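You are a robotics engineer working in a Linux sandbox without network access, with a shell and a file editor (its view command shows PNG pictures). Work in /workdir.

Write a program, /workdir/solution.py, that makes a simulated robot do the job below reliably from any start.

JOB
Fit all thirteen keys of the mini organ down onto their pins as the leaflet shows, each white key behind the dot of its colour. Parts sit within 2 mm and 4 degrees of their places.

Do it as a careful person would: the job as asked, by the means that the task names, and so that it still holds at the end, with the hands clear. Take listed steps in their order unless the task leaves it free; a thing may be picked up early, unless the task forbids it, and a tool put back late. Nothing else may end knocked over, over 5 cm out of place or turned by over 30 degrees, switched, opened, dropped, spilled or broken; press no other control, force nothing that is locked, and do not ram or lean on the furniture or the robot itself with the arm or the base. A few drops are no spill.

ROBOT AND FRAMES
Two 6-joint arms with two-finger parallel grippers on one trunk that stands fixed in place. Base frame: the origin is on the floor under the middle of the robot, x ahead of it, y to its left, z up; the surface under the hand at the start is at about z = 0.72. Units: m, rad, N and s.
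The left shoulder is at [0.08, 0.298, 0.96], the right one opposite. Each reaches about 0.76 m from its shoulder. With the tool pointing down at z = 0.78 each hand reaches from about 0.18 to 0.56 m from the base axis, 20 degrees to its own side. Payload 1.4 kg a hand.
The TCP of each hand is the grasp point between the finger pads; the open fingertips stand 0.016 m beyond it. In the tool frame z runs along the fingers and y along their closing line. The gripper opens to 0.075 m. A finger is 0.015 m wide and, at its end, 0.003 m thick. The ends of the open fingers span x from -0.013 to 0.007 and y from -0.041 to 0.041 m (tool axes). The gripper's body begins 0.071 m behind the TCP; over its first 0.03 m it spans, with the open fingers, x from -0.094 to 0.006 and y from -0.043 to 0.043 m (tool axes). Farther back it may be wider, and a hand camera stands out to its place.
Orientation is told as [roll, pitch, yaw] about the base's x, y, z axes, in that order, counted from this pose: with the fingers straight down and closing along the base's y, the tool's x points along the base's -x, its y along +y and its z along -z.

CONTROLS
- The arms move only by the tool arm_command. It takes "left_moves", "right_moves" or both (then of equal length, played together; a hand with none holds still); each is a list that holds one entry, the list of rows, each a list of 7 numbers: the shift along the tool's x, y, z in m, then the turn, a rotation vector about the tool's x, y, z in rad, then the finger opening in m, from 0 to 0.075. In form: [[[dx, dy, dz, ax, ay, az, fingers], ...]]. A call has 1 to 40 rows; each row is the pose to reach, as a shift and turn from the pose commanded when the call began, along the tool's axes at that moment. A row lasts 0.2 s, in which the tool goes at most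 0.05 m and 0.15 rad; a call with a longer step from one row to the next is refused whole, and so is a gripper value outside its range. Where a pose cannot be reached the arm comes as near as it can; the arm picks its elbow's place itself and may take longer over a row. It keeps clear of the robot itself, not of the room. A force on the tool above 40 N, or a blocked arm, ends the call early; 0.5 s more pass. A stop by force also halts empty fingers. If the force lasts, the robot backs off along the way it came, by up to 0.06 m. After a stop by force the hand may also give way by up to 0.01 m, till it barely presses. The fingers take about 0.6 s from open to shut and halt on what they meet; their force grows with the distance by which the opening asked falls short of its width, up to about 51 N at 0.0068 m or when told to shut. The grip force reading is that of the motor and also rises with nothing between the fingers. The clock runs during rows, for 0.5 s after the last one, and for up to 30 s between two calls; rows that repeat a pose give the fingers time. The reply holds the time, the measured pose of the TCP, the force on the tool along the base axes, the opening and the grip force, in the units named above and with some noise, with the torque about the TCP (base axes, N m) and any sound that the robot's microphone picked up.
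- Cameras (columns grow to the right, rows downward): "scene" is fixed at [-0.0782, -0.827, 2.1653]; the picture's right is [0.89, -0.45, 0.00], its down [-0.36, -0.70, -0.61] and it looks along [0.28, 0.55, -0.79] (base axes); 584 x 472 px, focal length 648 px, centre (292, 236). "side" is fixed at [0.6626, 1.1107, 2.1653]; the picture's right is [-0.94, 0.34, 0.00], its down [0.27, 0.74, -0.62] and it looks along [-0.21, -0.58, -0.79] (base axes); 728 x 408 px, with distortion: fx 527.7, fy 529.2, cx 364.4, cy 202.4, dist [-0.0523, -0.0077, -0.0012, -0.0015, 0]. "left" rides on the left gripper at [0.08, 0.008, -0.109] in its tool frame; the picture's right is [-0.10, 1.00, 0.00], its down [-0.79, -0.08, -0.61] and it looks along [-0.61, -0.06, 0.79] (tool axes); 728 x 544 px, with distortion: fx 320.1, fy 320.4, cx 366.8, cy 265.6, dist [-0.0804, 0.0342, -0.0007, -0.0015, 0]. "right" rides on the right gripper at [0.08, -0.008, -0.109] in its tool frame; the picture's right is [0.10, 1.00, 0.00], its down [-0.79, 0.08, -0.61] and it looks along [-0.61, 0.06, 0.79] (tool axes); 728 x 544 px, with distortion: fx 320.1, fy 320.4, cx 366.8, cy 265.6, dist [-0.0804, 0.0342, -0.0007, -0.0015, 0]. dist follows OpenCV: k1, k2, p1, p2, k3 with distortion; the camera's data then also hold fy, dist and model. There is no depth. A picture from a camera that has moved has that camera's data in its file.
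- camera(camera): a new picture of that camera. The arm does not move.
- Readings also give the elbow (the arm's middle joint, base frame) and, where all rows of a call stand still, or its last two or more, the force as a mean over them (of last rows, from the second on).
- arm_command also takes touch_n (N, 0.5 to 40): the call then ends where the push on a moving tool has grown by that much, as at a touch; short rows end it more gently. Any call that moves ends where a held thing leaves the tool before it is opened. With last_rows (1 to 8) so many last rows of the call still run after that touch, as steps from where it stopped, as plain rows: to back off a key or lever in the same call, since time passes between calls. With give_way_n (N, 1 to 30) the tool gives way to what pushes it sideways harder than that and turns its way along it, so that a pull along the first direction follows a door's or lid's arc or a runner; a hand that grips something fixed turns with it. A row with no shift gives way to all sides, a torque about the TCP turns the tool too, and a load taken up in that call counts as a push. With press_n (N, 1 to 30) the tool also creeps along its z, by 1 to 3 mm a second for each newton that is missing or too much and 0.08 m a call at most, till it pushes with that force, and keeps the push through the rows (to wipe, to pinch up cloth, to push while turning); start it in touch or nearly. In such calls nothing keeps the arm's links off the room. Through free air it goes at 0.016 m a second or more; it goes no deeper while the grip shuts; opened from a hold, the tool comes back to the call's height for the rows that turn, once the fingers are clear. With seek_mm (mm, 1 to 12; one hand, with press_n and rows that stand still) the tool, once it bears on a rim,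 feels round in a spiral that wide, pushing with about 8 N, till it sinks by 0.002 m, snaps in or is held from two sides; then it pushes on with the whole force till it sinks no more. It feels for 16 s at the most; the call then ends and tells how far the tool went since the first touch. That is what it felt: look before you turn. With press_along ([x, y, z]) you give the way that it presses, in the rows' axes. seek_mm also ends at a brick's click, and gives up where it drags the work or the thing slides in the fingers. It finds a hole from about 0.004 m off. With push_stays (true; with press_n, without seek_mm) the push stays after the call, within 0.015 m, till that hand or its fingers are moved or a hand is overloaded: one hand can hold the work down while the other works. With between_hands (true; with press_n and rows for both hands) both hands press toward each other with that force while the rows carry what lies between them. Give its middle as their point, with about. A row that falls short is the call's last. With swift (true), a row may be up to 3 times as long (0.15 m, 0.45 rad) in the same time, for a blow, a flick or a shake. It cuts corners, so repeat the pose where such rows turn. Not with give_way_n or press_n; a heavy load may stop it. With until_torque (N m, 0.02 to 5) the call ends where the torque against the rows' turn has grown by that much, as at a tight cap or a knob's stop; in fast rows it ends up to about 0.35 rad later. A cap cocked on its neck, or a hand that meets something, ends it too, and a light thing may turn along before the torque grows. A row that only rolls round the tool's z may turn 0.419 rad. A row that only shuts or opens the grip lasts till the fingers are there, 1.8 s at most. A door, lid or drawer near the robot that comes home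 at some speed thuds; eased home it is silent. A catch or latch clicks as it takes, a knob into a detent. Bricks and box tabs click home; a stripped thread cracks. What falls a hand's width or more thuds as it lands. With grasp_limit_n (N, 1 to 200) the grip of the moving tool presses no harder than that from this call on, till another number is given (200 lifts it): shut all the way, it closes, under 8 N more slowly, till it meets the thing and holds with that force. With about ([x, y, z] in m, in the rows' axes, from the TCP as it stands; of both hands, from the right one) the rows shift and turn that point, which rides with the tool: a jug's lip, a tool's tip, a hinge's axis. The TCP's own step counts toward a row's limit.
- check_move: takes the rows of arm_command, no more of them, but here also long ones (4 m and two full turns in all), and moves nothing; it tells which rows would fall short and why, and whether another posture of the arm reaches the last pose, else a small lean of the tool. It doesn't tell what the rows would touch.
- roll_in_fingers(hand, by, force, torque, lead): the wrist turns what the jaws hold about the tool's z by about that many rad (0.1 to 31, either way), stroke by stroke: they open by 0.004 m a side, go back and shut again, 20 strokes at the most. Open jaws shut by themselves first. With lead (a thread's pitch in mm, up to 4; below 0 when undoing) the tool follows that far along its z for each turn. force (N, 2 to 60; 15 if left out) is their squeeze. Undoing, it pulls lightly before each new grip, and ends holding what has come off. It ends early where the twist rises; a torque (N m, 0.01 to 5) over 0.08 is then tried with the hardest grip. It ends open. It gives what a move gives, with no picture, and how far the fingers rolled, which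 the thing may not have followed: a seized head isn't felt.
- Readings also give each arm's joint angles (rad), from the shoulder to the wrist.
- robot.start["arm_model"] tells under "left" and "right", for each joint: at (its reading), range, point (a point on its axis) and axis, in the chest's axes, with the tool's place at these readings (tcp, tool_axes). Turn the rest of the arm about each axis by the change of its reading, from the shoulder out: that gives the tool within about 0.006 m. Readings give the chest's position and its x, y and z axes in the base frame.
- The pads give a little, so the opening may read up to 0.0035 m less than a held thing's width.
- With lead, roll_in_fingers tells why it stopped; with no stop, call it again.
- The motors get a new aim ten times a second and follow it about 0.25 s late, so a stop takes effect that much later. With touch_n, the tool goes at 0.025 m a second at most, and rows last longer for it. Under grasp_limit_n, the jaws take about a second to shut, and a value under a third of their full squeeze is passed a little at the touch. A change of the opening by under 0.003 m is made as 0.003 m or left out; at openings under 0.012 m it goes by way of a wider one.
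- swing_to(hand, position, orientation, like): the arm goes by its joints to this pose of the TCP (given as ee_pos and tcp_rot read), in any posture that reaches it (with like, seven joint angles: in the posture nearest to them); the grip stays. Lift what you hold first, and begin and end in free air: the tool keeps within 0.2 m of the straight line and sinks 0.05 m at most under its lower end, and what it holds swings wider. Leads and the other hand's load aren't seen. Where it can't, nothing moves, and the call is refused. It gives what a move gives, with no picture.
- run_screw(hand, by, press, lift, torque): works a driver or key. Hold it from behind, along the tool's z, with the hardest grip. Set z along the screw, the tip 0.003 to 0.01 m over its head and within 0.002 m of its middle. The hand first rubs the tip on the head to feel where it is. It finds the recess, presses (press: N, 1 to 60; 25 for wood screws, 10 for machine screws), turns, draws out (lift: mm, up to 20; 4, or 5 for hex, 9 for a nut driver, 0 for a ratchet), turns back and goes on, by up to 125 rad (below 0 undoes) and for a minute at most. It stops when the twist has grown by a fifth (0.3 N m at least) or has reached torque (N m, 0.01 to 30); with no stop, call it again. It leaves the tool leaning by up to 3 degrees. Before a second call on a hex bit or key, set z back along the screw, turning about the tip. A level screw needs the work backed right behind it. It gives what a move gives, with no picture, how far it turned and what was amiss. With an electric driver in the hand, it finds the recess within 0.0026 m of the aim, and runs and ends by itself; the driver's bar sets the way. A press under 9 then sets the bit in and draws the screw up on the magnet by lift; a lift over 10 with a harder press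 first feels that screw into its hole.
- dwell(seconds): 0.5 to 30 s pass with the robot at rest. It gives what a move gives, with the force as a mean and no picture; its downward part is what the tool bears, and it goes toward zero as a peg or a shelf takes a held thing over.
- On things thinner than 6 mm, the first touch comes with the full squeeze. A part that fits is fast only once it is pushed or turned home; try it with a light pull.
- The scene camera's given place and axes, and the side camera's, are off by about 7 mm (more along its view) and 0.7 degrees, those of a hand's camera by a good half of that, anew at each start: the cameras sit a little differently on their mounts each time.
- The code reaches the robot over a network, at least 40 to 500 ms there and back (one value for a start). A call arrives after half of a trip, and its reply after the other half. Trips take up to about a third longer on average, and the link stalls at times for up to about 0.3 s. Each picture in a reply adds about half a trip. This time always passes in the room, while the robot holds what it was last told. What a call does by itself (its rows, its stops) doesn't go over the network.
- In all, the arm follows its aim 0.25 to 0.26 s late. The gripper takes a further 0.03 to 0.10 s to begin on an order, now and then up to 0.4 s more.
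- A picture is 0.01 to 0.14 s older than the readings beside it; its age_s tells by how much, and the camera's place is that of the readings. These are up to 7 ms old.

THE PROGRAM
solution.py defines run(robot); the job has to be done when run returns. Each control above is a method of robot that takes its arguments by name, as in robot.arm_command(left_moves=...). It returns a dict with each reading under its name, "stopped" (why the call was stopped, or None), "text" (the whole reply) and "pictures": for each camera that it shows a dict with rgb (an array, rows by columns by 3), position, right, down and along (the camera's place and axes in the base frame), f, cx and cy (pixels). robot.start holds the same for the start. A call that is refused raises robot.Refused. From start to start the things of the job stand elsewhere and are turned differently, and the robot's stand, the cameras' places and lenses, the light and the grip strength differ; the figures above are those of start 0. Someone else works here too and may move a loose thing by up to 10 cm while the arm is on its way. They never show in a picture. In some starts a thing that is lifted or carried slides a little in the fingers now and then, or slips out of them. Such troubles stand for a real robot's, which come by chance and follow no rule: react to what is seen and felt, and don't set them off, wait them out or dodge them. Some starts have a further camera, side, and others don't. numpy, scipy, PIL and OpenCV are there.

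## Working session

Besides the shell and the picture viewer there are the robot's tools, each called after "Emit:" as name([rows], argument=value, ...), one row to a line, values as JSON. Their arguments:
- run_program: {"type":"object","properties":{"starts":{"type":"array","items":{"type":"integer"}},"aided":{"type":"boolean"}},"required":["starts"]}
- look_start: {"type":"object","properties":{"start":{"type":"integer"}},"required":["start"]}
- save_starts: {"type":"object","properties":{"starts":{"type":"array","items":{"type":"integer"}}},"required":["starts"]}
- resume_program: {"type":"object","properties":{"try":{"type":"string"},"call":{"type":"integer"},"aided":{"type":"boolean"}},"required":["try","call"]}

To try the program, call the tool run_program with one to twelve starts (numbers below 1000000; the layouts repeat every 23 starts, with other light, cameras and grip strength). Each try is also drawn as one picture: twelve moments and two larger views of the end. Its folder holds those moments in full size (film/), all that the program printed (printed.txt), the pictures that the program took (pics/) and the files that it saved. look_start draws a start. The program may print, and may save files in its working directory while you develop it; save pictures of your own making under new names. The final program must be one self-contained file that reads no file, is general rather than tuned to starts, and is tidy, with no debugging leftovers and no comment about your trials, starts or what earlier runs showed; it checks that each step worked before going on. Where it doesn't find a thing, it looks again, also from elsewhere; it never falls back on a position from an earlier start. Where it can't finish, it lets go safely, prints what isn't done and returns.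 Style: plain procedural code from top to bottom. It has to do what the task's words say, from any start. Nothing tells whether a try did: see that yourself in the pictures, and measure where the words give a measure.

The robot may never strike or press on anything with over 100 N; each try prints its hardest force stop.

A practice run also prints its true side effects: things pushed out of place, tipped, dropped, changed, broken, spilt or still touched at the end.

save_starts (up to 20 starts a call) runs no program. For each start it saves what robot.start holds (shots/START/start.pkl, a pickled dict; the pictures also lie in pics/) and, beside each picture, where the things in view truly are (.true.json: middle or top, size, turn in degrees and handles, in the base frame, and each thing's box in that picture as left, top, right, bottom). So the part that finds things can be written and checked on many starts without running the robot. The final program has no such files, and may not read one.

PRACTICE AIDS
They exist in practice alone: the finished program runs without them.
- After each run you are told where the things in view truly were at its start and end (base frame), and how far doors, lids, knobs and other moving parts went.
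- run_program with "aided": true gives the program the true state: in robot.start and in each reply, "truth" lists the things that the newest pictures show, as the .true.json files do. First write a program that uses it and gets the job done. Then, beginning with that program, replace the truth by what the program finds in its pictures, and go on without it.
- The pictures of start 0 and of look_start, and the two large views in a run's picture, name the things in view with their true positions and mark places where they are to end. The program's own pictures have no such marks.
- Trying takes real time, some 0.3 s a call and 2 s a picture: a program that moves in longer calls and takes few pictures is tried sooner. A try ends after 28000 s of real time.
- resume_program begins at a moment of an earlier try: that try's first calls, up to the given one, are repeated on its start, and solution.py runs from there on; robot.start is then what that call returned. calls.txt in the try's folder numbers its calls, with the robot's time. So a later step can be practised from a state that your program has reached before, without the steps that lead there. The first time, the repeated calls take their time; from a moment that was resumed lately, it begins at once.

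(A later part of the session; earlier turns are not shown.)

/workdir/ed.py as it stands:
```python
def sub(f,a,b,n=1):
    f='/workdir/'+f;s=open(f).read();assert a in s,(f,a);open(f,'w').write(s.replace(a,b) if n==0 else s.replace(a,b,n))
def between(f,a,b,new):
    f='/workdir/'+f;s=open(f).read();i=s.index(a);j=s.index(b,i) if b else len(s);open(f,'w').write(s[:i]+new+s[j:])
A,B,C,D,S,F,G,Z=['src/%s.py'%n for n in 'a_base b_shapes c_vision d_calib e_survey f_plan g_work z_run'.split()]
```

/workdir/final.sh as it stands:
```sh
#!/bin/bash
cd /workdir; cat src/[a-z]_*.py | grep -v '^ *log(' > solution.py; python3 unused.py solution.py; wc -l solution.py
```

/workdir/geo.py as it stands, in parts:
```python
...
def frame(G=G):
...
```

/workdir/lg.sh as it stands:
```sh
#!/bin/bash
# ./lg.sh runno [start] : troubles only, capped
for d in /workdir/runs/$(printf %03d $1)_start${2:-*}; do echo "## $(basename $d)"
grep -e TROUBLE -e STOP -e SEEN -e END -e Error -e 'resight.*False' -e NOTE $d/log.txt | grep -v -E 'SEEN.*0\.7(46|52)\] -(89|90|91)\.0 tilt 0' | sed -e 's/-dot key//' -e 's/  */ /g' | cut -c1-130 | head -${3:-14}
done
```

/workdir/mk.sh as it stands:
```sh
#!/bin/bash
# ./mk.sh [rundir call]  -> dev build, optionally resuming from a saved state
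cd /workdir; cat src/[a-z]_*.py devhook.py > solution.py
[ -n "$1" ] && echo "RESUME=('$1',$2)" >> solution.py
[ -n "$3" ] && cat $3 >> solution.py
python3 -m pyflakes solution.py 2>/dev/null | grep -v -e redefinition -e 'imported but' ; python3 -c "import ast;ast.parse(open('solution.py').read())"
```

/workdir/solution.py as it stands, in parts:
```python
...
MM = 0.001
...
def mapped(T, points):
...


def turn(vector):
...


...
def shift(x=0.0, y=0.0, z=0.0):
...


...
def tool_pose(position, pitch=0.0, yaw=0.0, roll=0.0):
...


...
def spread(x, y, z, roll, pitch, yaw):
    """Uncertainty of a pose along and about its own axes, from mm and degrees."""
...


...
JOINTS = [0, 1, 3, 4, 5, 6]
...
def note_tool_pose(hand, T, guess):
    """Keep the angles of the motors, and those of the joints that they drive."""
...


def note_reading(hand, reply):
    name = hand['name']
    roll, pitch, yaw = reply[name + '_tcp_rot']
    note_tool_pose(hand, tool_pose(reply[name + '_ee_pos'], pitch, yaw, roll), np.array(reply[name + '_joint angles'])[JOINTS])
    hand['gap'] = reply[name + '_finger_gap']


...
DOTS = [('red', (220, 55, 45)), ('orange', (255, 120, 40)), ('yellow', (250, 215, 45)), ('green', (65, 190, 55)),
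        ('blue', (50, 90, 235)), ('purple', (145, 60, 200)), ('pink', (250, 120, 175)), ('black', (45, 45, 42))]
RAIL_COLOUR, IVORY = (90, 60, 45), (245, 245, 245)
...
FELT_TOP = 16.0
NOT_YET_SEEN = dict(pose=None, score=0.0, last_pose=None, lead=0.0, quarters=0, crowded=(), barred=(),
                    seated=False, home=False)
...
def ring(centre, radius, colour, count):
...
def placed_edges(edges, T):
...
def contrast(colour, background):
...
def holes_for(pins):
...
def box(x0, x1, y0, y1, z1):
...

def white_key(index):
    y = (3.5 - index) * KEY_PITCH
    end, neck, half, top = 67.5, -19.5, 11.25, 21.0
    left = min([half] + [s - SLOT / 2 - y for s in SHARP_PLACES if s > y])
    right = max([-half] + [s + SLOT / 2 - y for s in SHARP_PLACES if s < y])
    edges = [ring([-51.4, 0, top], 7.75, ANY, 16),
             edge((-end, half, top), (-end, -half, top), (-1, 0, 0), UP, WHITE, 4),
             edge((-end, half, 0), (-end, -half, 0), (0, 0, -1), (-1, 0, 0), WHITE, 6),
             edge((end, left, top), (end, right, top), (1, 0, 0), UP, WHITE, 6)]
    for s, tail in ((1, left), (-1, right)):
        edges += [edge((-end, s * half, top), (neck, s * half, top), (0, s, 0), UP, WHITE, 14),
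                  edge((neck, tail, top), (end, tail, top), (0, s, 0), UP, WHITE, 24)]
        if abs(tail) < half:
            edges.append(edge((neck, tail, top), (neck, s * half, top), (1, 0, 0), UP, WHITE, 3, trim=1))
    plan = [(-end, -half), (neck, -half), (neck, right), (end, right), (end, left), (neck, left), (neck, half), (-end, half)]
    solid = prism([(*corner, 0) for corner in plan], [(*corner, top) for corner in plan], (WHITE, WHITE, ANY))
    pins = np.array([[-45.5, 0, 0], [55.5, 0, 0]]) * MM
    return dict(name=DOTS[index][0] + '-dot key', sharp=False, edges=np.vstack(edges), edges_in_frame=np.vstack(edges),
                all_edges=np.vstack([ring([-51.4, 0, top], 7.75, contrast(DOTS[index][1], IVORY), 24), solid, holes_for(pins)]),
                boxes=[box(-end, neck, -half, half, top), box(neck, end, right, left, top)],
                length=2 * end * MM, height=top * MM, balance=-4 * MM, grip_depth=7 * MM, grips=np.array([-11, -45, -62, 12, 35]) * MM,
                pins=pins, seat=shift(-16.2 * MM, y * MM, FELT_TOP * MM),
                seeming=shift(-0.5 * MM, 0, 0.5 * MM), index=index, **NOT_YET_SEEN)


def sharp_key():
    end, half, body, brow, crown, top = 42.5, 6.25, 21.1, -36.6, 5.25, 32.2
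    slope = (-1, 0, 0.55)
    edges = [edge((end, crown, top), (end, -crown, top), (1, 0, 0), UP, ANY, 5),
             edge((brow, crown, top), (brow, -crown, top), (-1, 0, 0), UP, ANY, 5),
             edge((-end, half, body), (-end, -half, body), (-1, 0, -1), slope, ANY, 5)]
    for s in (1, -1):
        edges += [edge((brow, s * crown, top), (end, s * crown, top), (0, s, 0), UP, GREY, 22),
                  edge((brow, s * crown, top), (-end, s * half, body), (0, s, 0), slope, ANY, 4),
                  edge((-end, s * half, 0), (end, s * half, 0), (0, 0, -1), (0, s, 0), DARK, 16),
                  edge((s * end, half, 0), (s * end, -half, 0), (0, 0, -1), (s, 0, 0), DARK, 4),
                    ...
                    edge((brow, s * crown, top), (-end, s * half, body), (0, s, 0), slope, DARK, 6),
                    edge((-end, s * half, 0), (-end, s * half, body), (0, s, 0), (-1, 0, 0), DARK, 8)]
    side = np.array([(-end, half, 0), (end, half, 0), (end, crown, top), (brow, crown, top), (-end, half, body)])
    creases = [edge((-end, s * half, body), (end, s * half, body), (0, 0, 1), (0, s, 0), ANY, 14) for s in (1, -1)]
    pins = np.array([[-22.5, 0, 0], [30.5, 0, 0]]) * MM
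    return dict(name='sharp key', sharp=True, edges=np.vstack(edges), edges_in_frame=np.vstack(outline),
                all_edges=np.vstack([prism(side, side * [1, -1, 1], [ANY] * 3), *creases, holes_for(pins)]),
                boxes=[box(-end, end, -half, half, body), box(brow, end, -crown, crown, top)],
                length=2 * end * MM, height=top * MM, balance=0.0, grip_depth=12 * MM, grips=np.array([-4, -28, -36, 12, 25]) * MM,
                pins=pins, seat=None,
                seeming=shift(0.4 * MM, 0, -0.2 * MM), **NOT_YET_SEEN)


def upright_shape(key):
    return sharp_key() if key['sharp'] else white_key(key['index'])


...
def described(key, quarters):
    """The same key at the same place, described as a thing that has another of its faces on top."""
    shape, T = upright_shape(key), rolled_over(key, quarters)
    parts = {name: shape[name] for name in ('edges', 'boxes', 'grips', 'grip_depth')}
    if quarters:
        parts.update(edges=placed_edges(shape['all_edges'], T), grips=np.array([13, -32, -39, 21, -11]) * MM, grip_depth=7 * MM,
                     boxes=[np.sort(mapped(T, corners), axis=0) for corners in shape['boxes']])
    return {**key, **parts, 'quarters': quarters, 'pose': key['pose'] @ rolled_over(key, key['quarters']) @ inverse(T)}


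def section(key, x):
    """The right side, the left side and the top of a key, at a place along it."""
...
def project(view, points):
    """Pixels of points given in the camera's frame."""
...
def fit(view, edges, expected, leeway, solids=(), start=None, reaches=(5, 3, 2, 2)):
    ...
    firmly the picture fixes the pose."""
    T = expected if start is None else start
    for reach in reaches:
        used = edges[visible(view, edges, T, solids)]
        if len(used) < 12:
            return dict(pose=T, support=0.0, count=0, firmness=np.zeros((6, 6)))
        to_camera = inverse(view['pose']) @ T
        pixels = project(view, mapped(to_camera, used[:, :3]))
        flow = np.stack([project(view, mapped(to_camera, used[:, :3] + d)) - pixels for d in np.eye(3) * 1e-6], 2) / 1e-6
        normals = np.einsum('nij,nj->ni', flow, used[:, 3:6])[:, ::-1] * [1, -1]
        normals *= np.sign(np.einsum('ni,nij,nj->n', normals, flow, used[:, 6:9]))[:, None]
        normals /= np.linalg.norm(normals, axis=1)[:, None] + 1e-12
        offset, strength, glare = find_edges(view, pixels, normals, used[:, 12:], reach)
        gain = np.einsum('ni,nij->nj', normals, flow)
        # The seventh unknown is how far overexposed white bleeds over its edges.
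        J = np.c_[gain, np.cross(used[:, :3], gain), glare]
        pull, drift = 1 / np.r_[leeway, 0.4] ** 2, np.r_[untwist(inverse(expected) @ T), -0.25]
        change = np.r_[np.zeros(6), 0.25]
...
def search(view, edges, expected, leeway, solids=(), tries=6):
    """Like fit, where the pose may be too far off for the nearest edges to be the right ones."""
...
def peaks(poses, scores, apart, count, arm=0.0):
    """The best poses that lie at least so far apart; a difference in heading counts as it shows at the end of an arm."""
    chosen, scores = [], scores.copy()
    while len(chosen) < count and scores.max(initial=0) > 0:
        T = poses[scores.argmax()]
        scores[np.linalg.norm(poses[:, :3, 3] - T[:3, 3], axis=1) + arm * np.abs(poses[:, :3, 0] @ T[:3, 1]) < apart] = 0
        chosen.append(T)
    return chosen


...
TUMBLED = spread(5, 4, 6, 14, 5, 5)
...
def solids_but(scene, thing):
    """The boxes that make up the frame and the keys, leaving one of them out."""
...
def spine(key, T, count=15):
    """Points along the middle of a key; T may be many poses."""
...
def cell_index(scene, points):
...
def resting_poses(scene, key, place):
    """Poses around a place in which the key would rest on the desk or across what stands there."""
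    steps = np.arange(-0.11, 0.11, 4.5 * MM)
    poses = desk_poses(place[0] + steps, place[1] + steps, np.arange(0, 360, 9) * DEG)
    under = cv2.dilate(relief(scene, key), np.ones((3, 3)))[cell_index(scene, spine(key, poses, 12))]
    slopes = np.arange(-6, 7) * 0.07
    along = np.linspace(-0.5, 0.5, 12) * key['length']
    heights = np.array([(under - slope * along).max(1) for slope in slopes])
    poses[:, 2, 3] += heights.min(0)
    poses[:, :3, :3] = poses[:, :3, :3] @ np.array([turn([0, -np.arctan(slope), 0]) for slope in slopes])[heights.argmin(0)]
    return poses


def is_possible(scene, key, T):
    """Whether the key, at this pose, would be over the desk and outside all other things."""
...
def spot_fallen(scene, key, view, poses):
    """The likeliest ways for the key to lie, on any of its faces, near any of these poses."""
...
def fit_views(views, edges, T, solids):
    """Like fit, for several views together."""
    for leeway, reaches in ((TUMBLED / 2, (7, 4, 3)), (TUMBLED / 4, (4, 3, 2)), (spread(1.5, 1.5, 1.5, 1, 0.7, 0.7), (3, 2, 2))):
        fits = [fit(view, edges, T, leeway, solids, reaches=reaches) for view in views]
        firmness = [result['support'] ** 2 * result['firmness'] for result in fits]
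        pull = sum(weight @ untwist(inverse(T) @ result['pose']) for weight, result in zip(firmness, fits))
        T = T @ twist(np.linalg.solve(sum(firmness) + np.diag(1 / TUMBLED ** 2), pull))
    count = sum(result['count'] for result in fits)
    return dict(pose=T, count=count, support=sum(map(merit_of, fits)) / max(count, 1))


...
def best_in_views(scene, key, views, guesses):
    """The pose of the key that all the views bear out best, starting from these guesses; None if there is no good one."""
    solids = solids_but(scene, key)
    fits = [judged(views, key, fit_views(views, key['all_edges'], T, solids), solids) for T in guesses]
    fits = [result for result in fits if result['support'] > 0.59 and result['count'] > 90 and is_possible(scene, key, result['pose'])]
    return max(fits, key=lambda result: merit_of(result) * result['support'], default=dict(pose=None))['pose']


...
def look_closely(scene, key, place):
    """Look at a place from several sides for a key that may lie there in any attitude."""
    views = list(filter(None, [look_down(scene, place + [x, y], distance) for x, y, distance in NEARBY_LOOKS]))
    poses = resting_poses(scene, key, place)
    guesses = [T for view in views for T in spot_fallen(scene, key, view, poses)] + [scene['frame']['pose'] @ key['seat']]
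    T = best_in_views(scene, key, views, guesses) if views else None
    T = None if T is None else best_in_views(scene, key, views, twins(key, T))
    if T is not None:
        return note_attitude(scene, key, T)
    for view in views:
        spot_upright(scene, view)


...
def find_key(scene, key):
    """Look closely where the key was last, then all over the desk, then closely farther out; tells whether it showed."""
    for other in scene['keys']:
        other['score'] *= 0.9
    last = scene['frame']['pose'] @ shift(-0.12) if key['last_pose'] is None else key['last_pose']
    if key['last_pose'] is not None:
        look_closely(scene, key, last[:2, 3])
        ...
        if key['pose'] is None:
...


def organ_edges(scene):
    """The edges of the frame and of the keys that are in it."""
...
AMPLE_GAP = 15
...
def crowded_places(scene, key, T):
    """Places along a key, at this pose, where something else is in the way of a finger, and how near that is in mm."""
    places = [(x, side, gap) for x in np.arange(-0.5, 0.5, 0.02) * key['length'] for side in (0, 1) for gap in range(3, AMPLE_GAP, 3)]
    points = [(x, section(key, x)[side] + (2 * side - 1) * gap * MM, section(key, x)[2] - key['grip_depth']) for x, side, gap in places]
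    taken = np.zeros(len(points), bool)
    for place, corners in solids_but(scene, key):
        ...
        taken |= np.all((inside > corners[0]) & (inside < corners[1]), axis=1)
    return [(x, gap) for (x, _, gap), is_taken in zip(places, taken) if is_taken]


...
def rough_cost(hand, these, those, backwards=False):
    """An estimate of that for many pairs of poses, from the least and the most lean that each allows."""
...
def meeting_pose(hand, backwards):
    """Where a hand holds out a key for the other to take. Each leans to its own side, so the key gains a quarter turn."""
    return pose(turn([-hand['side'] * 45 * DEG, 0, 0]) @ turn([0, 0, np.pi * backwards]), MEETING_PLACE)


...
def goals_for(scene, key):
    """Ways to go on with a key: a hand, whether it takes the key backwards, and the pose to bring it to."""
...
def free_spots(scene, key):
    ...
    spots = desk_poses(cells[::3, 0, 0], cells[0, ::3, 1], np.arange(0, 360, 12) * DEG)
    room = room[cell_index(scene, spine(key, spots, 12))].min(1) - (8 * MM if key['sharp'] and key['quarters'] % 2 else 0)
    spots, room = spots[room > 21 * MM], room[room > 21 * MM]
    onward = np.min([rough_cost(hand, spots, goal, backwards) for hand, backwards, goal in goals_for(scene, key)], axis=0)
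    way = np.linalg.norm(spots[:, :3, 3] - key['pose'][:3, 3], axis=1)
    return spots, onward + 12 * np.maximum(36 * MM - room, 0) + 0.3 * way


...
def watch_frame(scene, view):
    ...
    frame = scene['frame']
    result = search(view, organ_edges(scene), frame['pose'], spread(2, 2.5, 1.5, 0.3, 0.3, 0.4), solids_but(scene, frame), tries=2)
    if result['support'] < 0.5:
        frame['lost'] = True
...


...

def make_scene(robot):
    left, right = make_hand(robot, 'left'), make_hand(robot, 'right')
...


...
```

```bash
cd /workdir; cat > e2.py <<'E'
from ed import *
sub(A,"""    note_tool_pose(hand, tool_pose(reply[name + '_ee_pos'], pitch, yaw, roll), np.array(reply[name + '_joint angles'])[JOINTS])
""","""    angles = np.array(reply[name + '_joint angles'])[JOINTS]
    note_tool_pose(hand, tool_pose(reply[name + '_ee_pos'], pitch, yaw, roll), angles)
""")
sub(B,"""    plan = [(-end, -half), (neck, -half), (neck, right), (end, right), (end, left), (neck, left), (neck, half), (-end, half)]
""","""    plan = [(-end, -half), (neck, -half), (neck, right), (end, right),
            (end, left), (neck, left), (neck, half), (-end, half)]
""")
between(B,"    return dict(name=DOTS[index][0]","\n\ndef sharp_key","""    dot = ring([-51.4, 0, top], 7.75, contrast(DOTS[index][1], IVORY), 24)
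    return dict(name=DOTS[index][0] + '-dot key', sharp=False, index=index,
                edges=np.vstack(edges), edges_in_frame=np.vstack(edges),
                all_edges=np.vstack([dot, solid, holes_for(pins)]),
                boxes=[box(-end, neck, -half, half, top), box(neck, end, right, left, top)],
                length=2 * end * MM, height=top * MM, balance=-4 * MM, pins=pins,
                grips=np.array([-11, -45, -62, 12, 35]) * MM, grip_depth=7 * MM,
                seat=shift(-16.2 * MM, y * MM, FELT_TOP * MM), seeming=shift(-0.5 * MM, 0, 0.5 * MM), **NOT_YET_SEEN)
""")
between(B,"                length=2 * end * MM, height=top * MM, balance=0.0","\n\ndef upright_shape","""                length=2 * end * MM, height=top * MM, balance=0.0, pins=pins,
                grips=np.array([-4, -28, -36, 12, 25]) * MM, grip_depth=12 * MM,
                seat=None, seeming=shift(0.4 * MM, 0, -0.2 * MM), **NOT_YET_SEEN)
""")
sub(B,"""        parts.update(edges=placed_edges(shape['all_edges'], T), grips=np.array([13, -32, -39, 21, -11]) * MM, grip_depth=7 * MM,
                     boxes=[np.sort(mapped(T, corners), axis=0) for corners in shape['boxes']])
""","""        parts.update(edges=placed_edges(shape['all_edges'], T),
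                     boxes=[np.sort(mapped(T, corners), axis=0) for corners in shape['boxes']],
                     grips=np.array([13, -32, -39, 21, -11]) * MM, grip_depth=7 * MM)
""")
sub(B,"""def white_key(index):
""","""# A key is described by its edges (those that show from above, those that show among other keys, and all
# of them), the boxes that it fills, the places of its pins and of the grips along it, its seat in the
# frame, and how far from its true place a camera over the frame makes it seem.

def white_key(index):
""")
sub(C,"""        flow = np.stack([project(view, mapped(to_camera, used[:, :3] + d)) - pixels for d in np.eye(3) * 1e-6], 2) / 1e-6
""","""        nudged = [project(view, mapped(to_camera, used[:, :3] + nudge)) for nudge in np.eye(3) * 1e-6]
        flow = (np.stack(nudged, 2) - pixels[..., None]) / 1e-6
""")
sub(D,'''"""The best poses that lie at least so far apart; a difference in heading counts as it shows at the end of an arm."""''','''"""The best poses that lie at least so far apart; a difference in heading counts as at the end of an arm."""''')
sub(D,"""        scores[np.linalg.norm(poses[:, :3, 3] - T[:3, 3], axis=1) + arm * np.abs(poses[:, :3, 0] @ T[:3, 1]) < apart] = 0
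""","""        away = np.linalg.norm(poses[:, :3, 3] - T[:3, 3], axis=1) + arm * np.abs(poses[:, :3, 0] @ T[:3, 1])
        scores[away < apart] = 0
""")
sub(S,"""    poses[:, :3, :3] = poses[:, :3, :3] @ np.array([turn([0, -np.arctan(slope), 0]) for slope in slopes])[heights.argmin(0)]
""","""    tilts = np.array([turn([0, -np.arctan(slope), 0]) for slope in slopes])
    poses[:, :3, :3] = poses[:, :3, :3] @ tilts[heights.argmin(0)]
""")
sub(S,"""    for leeway, reaches in ((TUMBLED / 2, (7, 4, 3)), (TUMBLED / 4, (4, 3, 2)), (spread(1.5, 1.5, 1.5, 1, 0.7, 0.7), (3, 2, 2))):
""","""    for leeway, reaches in ((TUMBLED / 2, (7, 4, 3)), (TUMBLED / 4, (4, 3, 2)),
                            (spread(1.5, 1.5, 1.5, 1, 0.7, 0.7), (3, 2, 2))):
""")
sub(S,'''"""The pose of the key that all the views bear out best, starting from these guesses; None if there is no good one."""''','''"""The pose of the key that all the views bear out best, starting from these guesses; None if none is good."""''')
sub(S,"""    fits = [result for result in fits if result['support'] > 0.59 and result['count'] > 90 and is_possible(scene, key, result['pose'])]
""","""    fits = [result for result in fits
            if result['support'] > 0.59 and result['count'] > 90 and is_possible(scene, key, result['pose'])]
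""")
sub(S,"""    guesses = [T for view in views for T in spot_fallen(scene, key, view, poses)] + [scene['frame']['pose'] @ key['seat']]
""","""    guesses = [T for view in views for T in spot_fallen(scene, key, view, poses)]
    guesses.append(scene['frame']['pose'] @ key['seat'])
""")
sub(S,'''"""Look closely where the key was last, then all over the desk, then closely farther out; tells whether it showed."""''','''"""Look closely where the key was last, then all over the desk, then closely farther out; tells if it showed."""''')
between(F,"    places = [(x, side, gap)","    taken = np.zeros","""    places, points = [], []
    for x in np.arange(-0.5, 0.5, 0.02) * key['length']:
        right, left, top = section(key, x)
        for gap in range(3, AMPLE_GAP, 3):
            places += [(x, gap)] * 2
            points += [(x, y, top - key['grip_depth']) for y in (right - gap * MM, left + gap * MM)]
""")
sub(F,"return [(x, gap) for (x, _, gap), is_taken in zip(places, taken) if is_taken]","return [place for place, is_taken in zip(places, taken) if is_taken]")
sub(F,'''"""Where a hand holds out a key for the other to take. Each leans to its own side, so the key gains a quarter turn."""''','''"""Where a hand holds out a key for the other. Each leans to its own side, so the key gains a quarter turn."""''')
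sub(F,"""    room = room[cell_index(scene, spine(key, spots, 12))].min(1) - (8 * MM if key['sharp'] and key['quarters'] % 2 else 0)
""","""    room = room[cell_index(scene, spine(key, spots, 12))].min(1)
    if key['sharp'] and key['quarters'] % 2:
        room = room - 8 * MM
""")
sub(F,"""    onward = np.min([rough_cost(hand, spots, goal, backwards) for hand, backwards, goal in goals_for(scene, key)], axis=0)
""","""    onward = np.min([rough_cost(hand, spots, goal, backwards) for hand, backwards, goal in goals_for(scene, key)], 0)
""")
sub(G,"""    result = search(view, organ_edges(scene), frame['pose'], spread(2, 2.5, 1.5, 0.3, 0.3, 0.4), solids_but(scene, frame), tries=2)
""","""    leeway = spread(2, 2.5, 1.5, 0.3, 0.3, 0.4)
    result = search(view, organ_edges(scene), frame['pose'], leeway, solids_but(scene, frame), tries=2)
""")
sub(Z,"def make_scene(robot):","# ---------------------------------------------------------------- the job\n\ndef make_scene(robot):")
E
python3 e2.py; ./final.sh; awk 'length>120' solution.py | head; grep -n -i -E 'start [0-9]|trial|run [0-9]|debug|earlier' solution.py | head
```

```text
unused top ['run']
move UNDEFINED {'touching', 'step', 'goals', 'opening'}
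1805 solution.py
```

```bash
cd /workdir; ./mk.sh
```

```text
(no output)
```

Emit:
run_program(starts=[18,21,23,24,25,26,27,28,30,31], aided=true)

```text
start 18: the program ran to its end; ended at 829 s after 562 calls; force stops 0; side effects: none; picture: runs/038_start18/film.png
truly, at the start (base frame, m): red-dot key middle [0.255, 0.309, 0.73], turned -77.0 degrees; orange-dot key middle [0.44, -0.102, 0.73], turned -91.0 degrees; yellow-dot key middle [0.424, 0.197, 0.73], turned -91.0 degrees; green-dot key middle [0.259, -0.217, 0.73], turned -98.0 degrees; blue-dot key middle [0.25, -0.137, 0.73], turned -88.0 degrees; purple-dot key middle [0.453, 0.281, 0.73], turned -96.0 degrees; pink-dot key middle [0.465, -0.24, 0.73], turned 163.0 degrees; black-dot key middle [0.261, 0.239, 0.73], turned -91.0 degrees; sharp key middle [0.257, 0.16, 0.736], turned 81.0 degrees; sharp key middle [0.209, 0.117, 0.736], turned -82.0 degrees; sharp key middle [0.24, 0.06, 0.736], turned -101.0 degrees; sharp key middle [0.229, -0.021, 0.736], turned -93.0 degrees; sharp key middle [0.253, -0.084, 0.736], turned 88.0 degrees; key frame middle [0.422, 0.05, 0.736], turned -90.0 degrees; trackball ball middle [0.482, 0.37, 0.744], turned 2.0 degrees; odds dish middle [0.482, 0.37, 0.729], turned 13.0 degrees
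truly, at the end (base frame, m): red-dot key middle [0.405, 0.132, 0.746], turned -90.0 degrees; orange-dot key middle [0.405, 0.109, 0.746], turned -90.0 degrees; yellow-dot key middle [0.405, 0.085, 0.746], turned -90.0 degrees; green-dot key middle [0.405, 0.062, 0.746], turned -90.0 degrees; blue-dot key middle [0.405, 0.038, 0.746], turned -90.0 degrees; purple-dot key middle [0.405, 0.015, 0.746], turned -90.0 degrees; pink-dot key middle [0.405, -0.009, 0.746], turned -90.0 degrees; black-dot key middle [0.405, -0.032, 0.746], turned -90.0 degrees; sharp key middle [0.431, 0.123, 0.752], turned -90.0 degrees; sharp key middle [0.431, 0.094, 0.752], turned -90.0 degrees; sharp key middle [0.431, 0.053, 0.752], turned -90.0 degrees; sharp key middle [0.43, 0.027, 0.752], turned -90.0 degrees; sharp key middle [0.431, 0.0, 0.752], turned -90.0 degrees; trackball ball middle [0.482, 0.37, 0.744], turned 2.0 degrees; odds dish middle [0.482, 0.37, 0.729], turned 13.0 degrees; key frame middle [0.422, 0.05, 0.736], turned -90.0 degrees
Going back a step: stopped in row 4 (left hand): the held thing left the tool; the commanded pose is now the measured one.
All thirteen keys are down on their pins.

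start 21: the program ran to its end; ended at 675 s after 456 calls; force stops 0; side effects: none; picture: runs/038_start21/film.png
truly, at the start (base frame, m): red-dot key middle [0.395, 0.459, 0.73], turned -55.0 degrees; orange-dot key middle [0.525, -0.018, 0.73], turned -91.0 degrees; yellow-dot key middle [0.488, 0.317, 0.73], turned -113.0 degrees; green-dot key middle [0.338, -0.102, 0.73], turned -119.0 degrees; blue-dot key middle [0.335, -0.02, 0.73], turned -92.0 degrees; purple-dot key middle [0.539, 0.433, 0.73], turned -61.0 degrees; pink-dot key middle [0.5, -0.111, 0.73], turned -116.0 degrees; black-dot key middle [0.337, 0.32, 0.73], turned 72.0 degrees; sharp key middle [0.31, 0.243, 0.736], turned -84.0 degrees; sharp key middle [0.328, 0.186, 0.736], turned -93.0 degrees; sharp key middle [0.315, 0.151, 0.736], turned -95.0 degrees; sharp key middle [0.309, 0.115, 0.736], turned -91.0 degrees; sharp key middle [0.336, 0.076, 0.736], turned -99.0 degrees; key frame middle [0.522, 0.15, 0.736], turned -90.0 degrees; album tin middle [0.348, 0.555, 0.728], turned -6.0 degrees; badge box middle [0.463, 0.555, 0.728], turned 7.0 degrees
truly, at the end (base frame, m): red-dot key middle [0.505, 0.232, 0.746], turned -90.0 degrees; orange-dot key middle [0.505, 0.209, 0.746], turned -90.0 degrees; yellow-dot key middle [0.505, 0.185, 0.746], turned -90.0 degrees; green-dot key middle [0.505, 0.162, 0.746], turned -90.0 degrees; blue-dot key middle [0.505, 0.138, 0.746], turned -90.0 degrees; purple-dot key middle [0.505, 0.115, 0.746], turned -90.0 degrees; pink-dot key middle [0.505, 0.091, 0.746], turned -90.0 degrees; black-dot key middle [0.505, 0.068, 0.746], turned -90.0 degrees; sharp key middle [0.53, 0.223, 0.752], turned -90.0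 degrees; sharp key middle [0.53, 0.194, 0.752], turned -90.0 degrees; sharp key middle [0.531, 0.153, 0.752], turned -90.0 degrees; sharp key middle [0.531, 0.127, 0.752], turned -91.0 degrees; sharp key middle [0.53, 0.1, 0.752], turned -90.0 degrees; album tin middle [0.348, 0.555, 0.728], turned -6.0 degrees; badge box middle [0.463, 0.555, 0.728], turned 7.0 degrees; brown mailer right inner wall middle [0.423, 0.681, 0.721], turned to 0.0 degrees (shut 90.0, open 0.0)
truly, parts that move: brown mailer right inner wall turns from 90 (shut) to 0 (open) degrees: 0 at the start, 0 to 0 on the way, 0 at the end
All thirteen keys are down on their pins.

start 23: the program ran to its end; ended at 674 s after 475 calls; force stops 0; side effects: none; picture: runs/038_start23/film.png
truly, at the start (base frame, m): red-dot key middle [0.345, 0.41, 0.73], turned -109.0 degrees; orange-dot key middle [0.476, -0.039, 0.73], turned -92.0 degrees; yellow-dot key middle [0.459, 0.322, 0.73], turned -103.0 degrees; green-dot key middle [0.269, -0.131, 0.73], turned 77.0 degrees; blue-dot key middle [0.289, -0.035, 0.73], turned -90.0 degrees; purple-dot key middle [0.538, 0.383, 0.73], turned -85.0 degrees; pink-dot key middle [0.471, -0.119, 0.73], turned -86.0 degrees; black-dot key middle [0.249, 0.3, 0.73], turned -93.0 degrees; sharp key middle [0.245, 0.242, 0.736], turned -83.0 degrees; sharp key middle [0.226, 0.196, 0.736], turned -101.0 degrees; sharp key middle [0.23, 0.149, 0.736], turned -83.0 degrees; sharp key middle [0.244, 0.102, 0.736], turned -90.0 degrees; sharp key middle [0.251, 0.026, 0.736], turned -53.0 degrees; key frame middle [0.422, 0.15, 0.736], turned -90.0 degrees; badge box middle [0.363, 0.555, 0.728], turned 7.0 degrees; trackball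 ball middle [0.609, 0.486, 0.744], turned -13.0 degrees
truly, at the end (base frame, m): red-dot key middle [0.406, 0.232, 0.746], turned -90.0 degrees; orange-dot key middle [0.405, 0.209, 0.746], turned -90.0 degrees; yellow-dot key middle [0.405, 0.185, 0.746], turned -90.0 degrees; green-dot key middle [0.405, 0.162, 0.746], turned -90.0 degrees; blue-dot key middle [0.406, 0.138, 0.746], turned -90.0 degrees; purple-dot key middle [0.405, 0.115, 0.746], turned -90.0 degrees; pink-dot key middle [0.405, 0.091, 0.746], turned -90.0 degrees; black-dot key middle [0.405, 0.068, 0.746], turned -90.0 degrees; sharp key middle [0.431, 0.223, 0.752], turned -90.0 degrees; sharp key middle [0.431, 0.194, 0.752], turned -90.0 degrees; sharp key middle [0.431, 0.152, 0.752], turned -90.0 degrees; sharp key middle [0.431, 0.127, 0.752], turned -90.0 degrees; sharp key middle [0.431, 0.1, 0.752], turned -90.0 degrees; album tin middle [0.248, 0.555, 0.728], turned -6.0 degrees; badge box middle [0.363, 0.555, 0.728], turned 7.0 degrees; demo tape box middle [0.478, 0.57, 0.728], turned -2.0 degrees
All thirteen keys are down on their pins.

start 24: the program ran to its end; ended at 827 s after 533 calls; force stops 0; side effects: none; picture: runs/038_start24/film.png
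truly, at the start (base frame, m): red-dot key middle [0.305, 0.306, 0.73], turned -87.0 degrees; orange-dot key middle [0.504, -0.108, 0.73], turned -92.0 degrees; yellow-dot key middle [0.483, 0.213, 0.73], turned -102.0 degrees; green-dot key middle [0.287, -0.226, 0.73], turned -101.0 degrees; blue-dot key middle [0.34, -0.137, 0.73], turned -87.0 degrees; purple-dot key middle [0.511, 0.306, 0.73], turned -59.0 degrees; pink-dot key middle [0.482, -0.213, 0.73], turned -107.0 degrees; black-dot key middle [0.316, 0.219, 0.73], turned -107.0 degrees; sharp key middle [0.264, 0.136, 0.736], turned -89.0 degrees; sharp key middle [0.287, 0.105, 0.736], turned -90.0 degrees; sharp key middle [0.278, 0.054, 0.736], turned -83.0 degrees; sharp key middle [0.289, 0.011, 0.736], turned -92.0 degrees; sharp key middle [0.313, -0.068, 0.736], turned 36.0 degrees; key frame middle [0.472, 0.05, 0.736], turned -90.0 degrees; leaflet middle [0.704, -0.013, 0.853], turned -92.0 degrees; album tin middle [0.298, 0.455, 0.728], turned -6.0 degrees
truly, at the end (base frame, m): red-dot key middle [0.455, 0.132, 0.746], turned -90.0 degrees; orange-dot key middle [0.456, 0.109, 0.746], turned -90.0 degrees; yellow-dot key middle [0.456, 0.085, 0.746], turned -90.0 degrees; green-dot key middle [0.455, 0.062, 0.746], turned -90.0 degrees; blue-dot key middle [0.455, 0.038, 0.746], turned -90.0 degrees; purple-dot key middle [0.455, 0.015, 0.746], turned -90.0 degrees; pink-dot key middle [0.455, -0.009, 0.746], turned -90.0 degrees; black-dot key middle [0.455, -0.032, 0.746], turned -90.0 degrees; sharp key middle [0.481, 0.123, 0.752], turned -90.0 degrees; sharp key middle [0.481, 0.094, 0.752], turned -90.0 degrees; sharp key middle [0.48, 0.053, 0.752], turned -90.0 degrees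; sharp key middle [0.48, 0.026, 0.752], turned -90.0 degrees; sharp key middle [0.48, 0.0, 0.752], turned -90.0 degrees; album tin middle [0.298, 0.455, 0.728], turned -6.0 degrees; badge box middle [0.413, 0.455, 0.728], turned 7.0 degrees; brown mailer right inner wall middle [0.373, 0.581, 0.721], turned to 0.0 degrees (shut 90.0, open 0.0)
truly, parts that move: brown mailer right inner wall turns from 90 (shut) to 0 (open) degrees: 0 at the start, 0 to 0 on the way, 0 at the end
All thirteen keys are down on their pins.

start 25: the program ran to its end; ended at 751 s after 488 calls; force stops 0; side effects: none; picture: runs/038_start25/film.png
truly, at the start (base frame, m): red-dot key middle [0.386, 0.363, 0.73], turned -69.0 degrees; orange-dot key middle [0.565, -0.101, 0.73], turned -107.0 degrees; yellow-dot key middle [0.518, 0.268, 0.73], turned -87.0 degrees; green-dot key middle [0.336, -0.178, 0.73], turned -92.0 degrees; blue-dot key middle [0.371, -0.101, 0.73], turned -89.0 degrees; purple-dot key middle [0.538, 0.361, 0.73], turned -78.0 degrees; pink-dot key middle [0.62, -0.167, 0.73], turned -90.0 degrees; black-dot key middle [0.362, 0.281, 0.73], turned -72.0 degrees; sharp key middle [0.329, 0.193, 0.736], turned -86.0 degrees; sharp key middle [0.348, 0.137, 0.736], turned -83.0 degrees; sharp key middle [0.31, 0.082, 0.736], turned -89.0 degrees; sharp key middle [0.359, 0.051, 0.736], turned -89.0 degrees; sharp key middle [0.367, -0.031, 0.736], turned -40.0 degrees; key frame middle [0.522, 0.1, 0.736], turned -90.0 degrees; album tin middle [0.348, 0.505, 0.728], turned -6.0 degrees; badge box middle [0.463, 0.505, 0.728], turned 7.0 degrees
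truly, at the end (base frame, m): red-dot key middle [0.505, 0.182, 0.746], turned -90.0 degrees; orange-dot key middle [0.505, 0.159, 0.746], turned -90.0 degrees; yellow-dot key middle [0.505, 0.135, 0.746], turned -90.0 degrees; green-dot key middle [0.505, 0.112, 0.746], turned -90.0 degrees; blue-dot key middle [0.505, 0.089, 0.746], turned -90.0 degrees; purple-dot key middle [0.506, 0.065, 0.746], turned -90.0 degrees; pink-dot key middle [0.506, 0.041, 0.746], turned -90.0 degrees; black-dot key middle [0.506, 0.018, 0.746], turned -90.0 degrees; sharp key middle [0.531, 0.173, 0.752], turned -90.0 degrees; sharp key middle [0.53, 0.144, 0.752], turned -90.0 degrees; sharp key middle [0.531, 0.103, 0.752], turned -90.0 degrees; sharp key middle [0.531, 0.076, 0.752], turned -90.0 degrees; sharp key middle [0.53, 0.05, 0.752], turned -90.0 degrees; album tin middle [0.348, 0.505, 0.728], turned -6.0 degrees; badge box middle [0.463, 0.505, 0.728], turned 7.0 degrees; brown mailer right inner wall middle [0.423, 0.631, 0.721], turned to 0.0 degrees (shut 90.0, open 0.0)
truly, parts that move: brown mailer right inner wall turns from 90 (shut) to 0 (open) degrees: 0 at the start, 0 to 0 on the way, 0 at the end
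All thirteen keys are down on their pins.

start 26: the program ran to its end; ended at 857 s after 518 calls; force stops 0; side effects: none; picture: runs/038_start26/film.png
truly, at the start (base frame, m): red-dot key middle [0.445, 0.318, 0.73], turned 87.0 degrees; orange-dot key middle [0.554, -0.2, 0.73], turned -118.0 degrees; yellow-dot key middle [0.491, 0.151, 0.73], turned -89.0 degrees; green-dot key middle [0.355, -0.255, 0.73], turned -84.0 degrees; blue-dot key middle [0.385, -0.201, 0.73], turned -93.0 degrees; purple-dot key middle [0.563, 0.303, 0.73], turned 4.0 degrees; pink-dot key middle [0.561, -0.281, 0.73], turned -83.0 degrees; black-dot key middle [0.336, 0.153, 0.73], turned -98.0 degrees; sharp key middle [0.346, 0.097, 0.736], turned -83.0 degrees; sharp key middle [0.337, 0.054, 0.736], turned -77.0 degrees; sharp key middle [0.336, 0.015, 0.736], turned -91.0 degrees; sharp key middle [0.345, -0.041, 0.736], turned -58.0 degrees; sharp key middle [0.337, -0.125, 0.736], turned -55.0 degrees; key frame middle [0.522, 0.0, 0.736], turned -90.0 degrees; album tin middle [0.348, 0.405, 0.728], turned -6.0 degrees; badge box middle [0.463, 0.405, 0.728], turned 7.0 degrees
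truly, at the end (base frame, m): red-dot key middle [0.506, 0.082, 0.746], turned -90.0 degrees; orange-dot key middle [0.505, 0.059, 0.746], turned -90.0 degrees; yellow-dot key middle [0.506, 0.035, 0.746], turned -90.0 degrees; green-dot key middle [0.506, 0.012, 0.746], turned -90.0 degrees; blue-dot key middle [0.505, -0.012, 0.746], turned -90.0 degrees; purple-dot key middle [0.505, -0.036, 0.746], turned -90.0 degrees; pink-dot key middle [0.505, -0.059, 0.746], turned -90.0 degrees; black-dot key middle [0.505, -0.082, 0.746], turned -90.0 degrees; sharp key middle [0.531, 0.073, 0.752], turned -90.0 degrees; sharp key middle [0.531, 0.044, 0.752], turned -90.0 degrees; sharp key middle [0.531, 0.003, 0.752], turned -90.0 degrees; sharp key middle [0.53, -0.024, 0.752], turned -90.0 degrees; sharp key middle [0.531, -0.049, 0.752], turned -90.0 degrees; album tin middle [0.348, 0.405, 0.728], turned -6.0 degrees; badge box middle [0.463, 0.405, 0.728], turned 7.0 degrees; brown mailer right inner wall middle [0.423, 0.531, 0.721], turned to 0.0 degrees (shut 90.0, open 0.0)
truly, parts that move: brown mailer right inner wall turns from 90 (shut) to 0 (open) degrees: 0 at the start, 0 to 0 on the way, 0 at the end
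All thirteen keys are down on their pins.

start 27: the program ran to its end; ended at 737 s after 481 calls; force stops 0; side effects: none; picture: runs/038_start27/film.png
truly, at the start (base frame, m): red-dot key middle [0.359, 0.337, 0.73], turned -77.0 degrees; orange-dot key middle [0.547, -0.056, 0.73], turned -103.0 degrees; yellow-dot key middle [0.565, 0.29, 0.73], turned -98.0 degrees; green-dot key middle [0.369, -0.16, 0.73], turned -101.0 degrees; blue-dot key middle [0.375, -0.097, 0.73], turned 81.0 degrees; purple-dot key middle [0.541, 0.385, 0.73], turned -113.0 degrees; pink-dot key middle [0.571, -0.143, 0.73], turned -80.0 degrees; black-dot key middle [0.363, 0.269, 0.73], turned -84.0 degrees; sharp key middle [0.344, 0.216, 0.736], turned -79.0 degrees; sharp key middle [0.339, 0.147, 0.736], turned -79.0 degrees; sharp key middle [0.313, 0.102, 0.736], turned -96.0 degrees; sharp key middle [0.321, 0.068, 0.736], turned -89.0 degrees; sharp key middle [0.333, -0.001, 0.736], turned 109.0 degrees; key frame middle [0.522, 0.1, 0.736], turned -90.0 degrees; album tin middle [0.348, 0.505, 0.728], turned -6.0 degrees
truly, at the end (base frame, m): red-dot key middle [0.506, 0.182, 0.746], turned -90.0 degrees; orange-dot key middle [0.505, 0.159, 0.746], turned -90.0 degrees; yellow-dot key middle [0.505, 0.135, 0.746], turned -90.0 degrees; green-dot key middle [0.506, 0.112, 0.746], turned -90.0 degrees; blue-dot key middle [0.506, 0.088, 0.746], turned -90.0 degrees; purple-dot key middle [0.505, 0.065, 0.746], turned -90.0 degrees; pink-dot key middle [0.505, 0.041, 0.746], turned -90.0 degrees; black-dot key middle [0.505, 0.018, 0.746], turned -90.0 degrees; sharp key middle [0.53, 0.173, 0.752], turned -90.0 degrees; sharp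 key middle [0.531, 0.144, 0.752], turned -90.0 degrees; sharp key middle [0.531, 0.102, 0.752], turned -90.0 degrees; sharp key middle [0.531, 0.077, 0.752], turned -90.0 degrees; sharp key middle [0.53, 0.05, 0.752], turned -90.0 degrees; album tin middle [0.348, 0.505, 0.728], turned -6.0 degrees; badge box middle [0.463, 0.505, 0.728], turned 7.0 degrees; brown mailer right inner wall middle [0.423, 0.631, 0.721], turned to 0.0 degrees (shut 90.0, open 0.0)
truly, parts that move: brown mailer right inner wall turns from 90 (shut) to 0 (open) degrees: 0 at the start, 0 to 0 on the way, 0 at the end
All thirteen keys are down on their pins.

start 28: the program ran to its end; ended at 677 s after 475 calls; force stops 0; side effects: none; picture: runs/038_start28/film.png
truly, at the start (base frame, m): red-dot key middle [0.408, 0.223, 0.73], turned -82.0 degrees; orange-dot key middle [0.546, -0.223, 0.73], turned -95.0 degrees; yellow-dot key middle [0.511, 0.114, 0.73], turned -88.0 degrees; green-dot key middle [0.386, -0.314, 0.73], turned -74.0 degrees; blue-dot key middle [0.37, -0.243, 0.73], turned -89.0 degrees; purple-dot key middle [0.559, 0.238, 0.73], turned -110.0 degrees; pink-dot key middle [0.558, -0.276, 0.73], turned -91.0 degrees; black-dot key middle [0.36, 0.148, 0.73], turned -88.0 degrees; sharp key middle [0.326, 0.087, 0.736], turned -68.0 degrees; sharp key middle [0.309, 0.01, 0.736], turned -86.0 degrees; sharp key middle [0.346, -0.042, 0.736], turned -105.0 degrees; sharp key middle [0.328, -0.093, 0.736], turned -82.0 degrees; sharp key middle [0.342, -0.158, 0.736], turned 49.0 degrees; key frame middle [0.522, -0.05, 0.736], turned -90.0 degrees; album tin middle [0.348, 0.355, 0.728], turned -6.0 degrees; badge box middle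 [0.463, 0.355, 0.728], turned 7.0 degrees
truly, at the end (base frame, m): red-dot key middle [0.506, 0.032, 0.746], turned -90.0 degrees; orange-dot key middle [0.505, 0.009, 0.746], turned -90.0 degrees; yellow-dot key middle [0.505, -0.015, 0.746], turned -90.0 degrees; green-dot key middle [0.505, -0.038, 0.746], turned -90.0 degrees; blue-dot key middle [0.505, -0.062, 0.746], turned -90.0 degrees; purple-dot key middle [0.505, -0.085, 0.746], turned -90.0 degrees; pink-dot key middle [0.505, -0.109, 0.746], turned -90.0 degrees; black-dot key middle [0.505, -0.132, 0.746], turned -90.0 degrees; sharp key middle [0.531, 0.023, 0.752], turned -91.0 degrees; sharp key middle [0.531, -0.005, 0.752], turned -90.0 degrees; sharp key middle [0.531, -0.047, 0.752], turned -90.0 degrees; sharp key middle [0.53, -0.074, 0.752], turned -90.0 degrees; sharp key middle [0.53, -0.099, 0.752], turned -90.0 degrees; album tin middle [0.348, 0.355, 0.728], turned -6.0 degrees; badge box middle [0.463, 0.355, 0.728], turned 7.0 degrees; brown mailer right inner wall middle [0.423, 0.481, 0.721], turned to 0.0 degrees (shut 90.0, open 0.0)
truly, parts that move: brown mailer right inner wall turns from 90 (shut) to 0 (open) degrees: 0 at the start, 0 to 0 on the way, 0 at the end
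All thirteen keys are down on their pins.

start 30: the program ran to its end; ended at 770 s after 473 calls; force stops 0; side effects: none; picture: runs/038_start30/film.png
truly, at the start (base frame, m): red-dot key middle [0.493, 0.433, 0.73], turned -92.0 degrees; orange-dot key middle [0.559, -0.063, 0.73], turned -90.0 degrees; yellow-dot key middle [0.521, 0.258, 0.73], turned -93.0 degrees; green-dot key middle [0.384, -0.131, 0.73], turned -116.0 degrees; blue-dot key middle [0.383, -0.048, 0.73], turned -81.0 degrees; purple-dot key middle [0.537, 0.346, 0.73], turned -101.0 degrees; pink-dot key middle [0.557, -0.149, 0.73], turned -103.0 degrees; black-dot key middle [0.334, 0.297, 0.73], turned -94.0 degrees; sharp key middle [0.382, 0.25, 0.736], turned -85.0 degrees; sharp key middle [0.353, 0.194, 0.736], turned -108.0 degrees; sharp key middle [0.321, 0.113, 0.736], turned -78.0 degrees; sharp key middle [0.334, 0.042, 0.736], turned -75.0 degrees; sharp key middle [0.354, -0.003, 0.736], turned -92.0 degrees; key frame middle [0.522, 0.1, 0.736], turned -90.0 degrees; album tin middle [0.348, 0.505, 0.728], turned -6.0 degrees; badge box middle [0.463, 0.505, 0.728], turned 7.0 degrees
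truly, at the end (base frame, m): red-dot key middle [0.506, 0.182, 0.746], turned -90.0 degrees; orange-dot key middle [0.506, 0.159, 0.746], turned -90.0 degrees; yellow-dot key middle [0.505, 0.135, 0.746], turned -90.0 degrees; green-dot key middle [0.506, 0.112, 0.746], turned -90.0 degrees; blue-dot key middle [0.505, 0.088, 0.746], turned -90.0 degrees; purple-dot key middle [0.505, 0.065, 0.746], turned -90.0 degrees; pink-dot key middle [0.505, 0.042, 0.746], turned -90.0 degrees; black-dot key middle [0.505, 0.018, 0.746], turned -90.0 degrees; sharp key middle [0.53, 0.173, 0.752], turned -90.0 degrees; sharp key middle [0.53, 0.144, 0.752], turned -90.0 degrees; sharp key middle [0.531, 0.103, 0.752], turned -90.0 degrees; sharp key middle [0.531, 0.077, 0.752], turned -90.0 degrees; sharp key middle [0.531, 0.05, 0.752], turned -91.0 degrees; album tin middle [0.348, 0.505, 0.728], turned -6.0 degrees; badge box middle [0.463, 0.505, 0.728], turned 7.0 degrees; brown mailer right inner wall middle [0.423, 0.631, 0.721], turned to 0.0 degrees (shut 90.0, open 0.0)
truly, parts that move: brown mailer right inner wall turns from 90 (shut) to 0 (open) degrees: 0 at the start, 0 to 0 on the way, 0 at the end
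Going back a step: the red-dot key is not where it was.
All thirteen keys are down on their pins.

start 31: the program ran to its end; ended at 751 s after 511 calls; force stops 0; side effects: none; picture: runs/038_start31/film.png
truly, at the start (base frame, m): red-dot key middle [0.302, 0.312, 0.73], turned -104.0 degrees; orange-dot key middle [0.481, -0.107, 0.73], turned -81.0 degrees; yellow-dot key middle [0.504, 0.251, 0.73], turned -89.0 degrees; green-dot key middle [0.253, -0.209, 0.73], turned -92.0 degrees; blue-dot key middle [0.297, -0.123, 0.73], turned -92.0 degrees; purple-dot key middle [0.483, 0.31, 0.73], turned -99.0 degrees; pink-dot key middle [0.443, -0.183, 0.73], turned -84.0 degrees; black-dot key middle [0.246, 0.21, 0.73], turned -83.0 degrees; sharp key middle [0.235, 0.154, 0.736], turned -95.0 degrees; sharp key middle [0.243, 0.088, 0.736], turned -92.0 degrees; sharp key middle [0.21, 0.046, 0.736], turned -82.0 degrees; sharp key middle [0.228, 0.0, 0.736], turned -96.0 degrees; sharp key middle [0.211, -0.062, 0.736], turned -87.0 degrees; key frame middle [0.422, 0.05, 0.736], turned -90.0 degrees; leaflet middle [0.689, -0.001, 0.853], turned -92.0 degrees; badge box middle [0.363, 0.455, 0.728], turned 7.0 degrees
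truly, at the end (base frame, m): red-dot key middle [0.406, 0.132, 0.746], turned -90.0 degrees; orange-dot key middle [0.405, 0.109, 0.746], turned -90.0 degrees; yellow-dot key middle [0.405, 0.085, 0.746], turned -90.0 degrees; green-dot key middle [0.405, 0.062, 0.746], turned -90.0 degrees; blue-dot key middle [0.405, 0.038, 0.746], turned -90.0 degrees; purple-dot key middle [0.405, 0.015, 0.746], turned -90.0 degrees; pink-dot key middle [0.405, -0.009, 0.746], turned -90.0 degrees; black-dot key middle [0.406, -0.032, 0.746], turned -90.0 degrees; sharp key middle [0.431, 0.123, 0.752], turned -90.0 degrees; sharp key middle [0.43, 0.094, 0.752], turned -90.0 degrees; sharp key middle [0.431, 0.053, 0.752], turned -90.0 degrees; sharp key middle [0.431, 0.027, 0.752], turned -90.0 degrees; sharp key middle [0.431, 0.0, 0.752], turned -90.0 degrees; album tin middle [0.248, 0.455, 0.728], turned -6.0 degrees; badge box middle [0.363, 0.455, 0.728], turned 7.0 degrees; brown mailer right inner wall middle [0.323, 0.581, 0.721], turned to 0.0 degrees (shut 90.0, open 0.0)
truly, parts that move: brown mailer right inner wall turns from 90 (shut) to 0 (open) degrees: 0 at the start, 0 to 0 on the way, 0 at the end
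Going back a step: stopped in row 4 (left hand): the held thing left the tool; the commanded pose is now the measured one.
All thirteen keys are down on their pins.
```

```bash
cd /workdir; ./lg.sh 38 '*' 12 | grep -v 'tilt [01] ' | head -70; ls runs/038_start18 | grep -v -e '^v0' -e '^state'
```

```text
## 038_start18
[335] STOP stopped in row 4 (left hand): the held thing left the tool; the commanded pose is now the measured one
[335] TROUBLE stopped in row 4 (left hand): the held thing left the tool; the commanded pose is now the measured one
[346] NOTE fallen ['0.88/385', '0.87/379', '0.87/378', '0.87/379']
[346] NOTE fallen ['0.87/378', '0.77/329', '0.76/340', '0.73/328']
[346] NOTE lies 0 [335.35 239.68 719.12] [ 0.33 -0.3 -2.64]
[384] NOTE slid far 27.675675675675677 17.789473684210527
[467] NOTE blocked
[562] END 13 seated 980s
## 038_start21
[350] NOTE blocked
[456] END 13 seated 877s
## 038_start23
[248] NOTE blocked
[347] NOTE blocked
[475] END 13 seated 880s
## 038_start24
[289] NOTE blocked
[432] NOTE blocked
[533] END 13 seated 977s
## 038_start25
[326] NOTE blocked
[488] END 13 seated 940s
## 038_start26
[275] NOTE blocked
[518] END 13 seated 984s
## 038_start27
[481] END 13 seated 919s
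## 038_start28
[475] END 13 seated 852s
## 038_start30
[68] resight red False 0.25 23 [-3.87 6.79 -0.34 -0.02 -0.03 2.67]
[68] TROUBLE the red is not where it was
[80] NOTE fallen ['0.92/129', '0.90/125', '0.90/125', '0.38/297']
[80] NOTE fallen ['0.90/125', '0.48/105', '0.52/85', '0.45/91']
[80] NOTE lies 0 [402.17 429. 717.79] [ 1.29 -2.81 -0.24]
[473] END 13 seated 969s
## 038_start31
[311] STOP stopped in row 4 (left hand): the held thing left the tool; the commanded pose is now the measured one
[311] TROUBLE stopped in row 4 (left hand): the held thing left the tool; the commanded pose is now the measured one
[322] NOTE fallen ['0.90/559', '0.88/544', '0.87/534', '0.87/534']
[322] NOTE fallen ['0.88/534', '0.76/463', '0.73/457', '0.74/438']
[322] NOTE lies 0 [252.54 246.49 719.65] [ 0.55 0.45 -60.81]
[377] NOTE blocked
[511] END 13 seated 950s
calls.txt
film
film.png
log.txt
pics
printed.txt
solution.py
```

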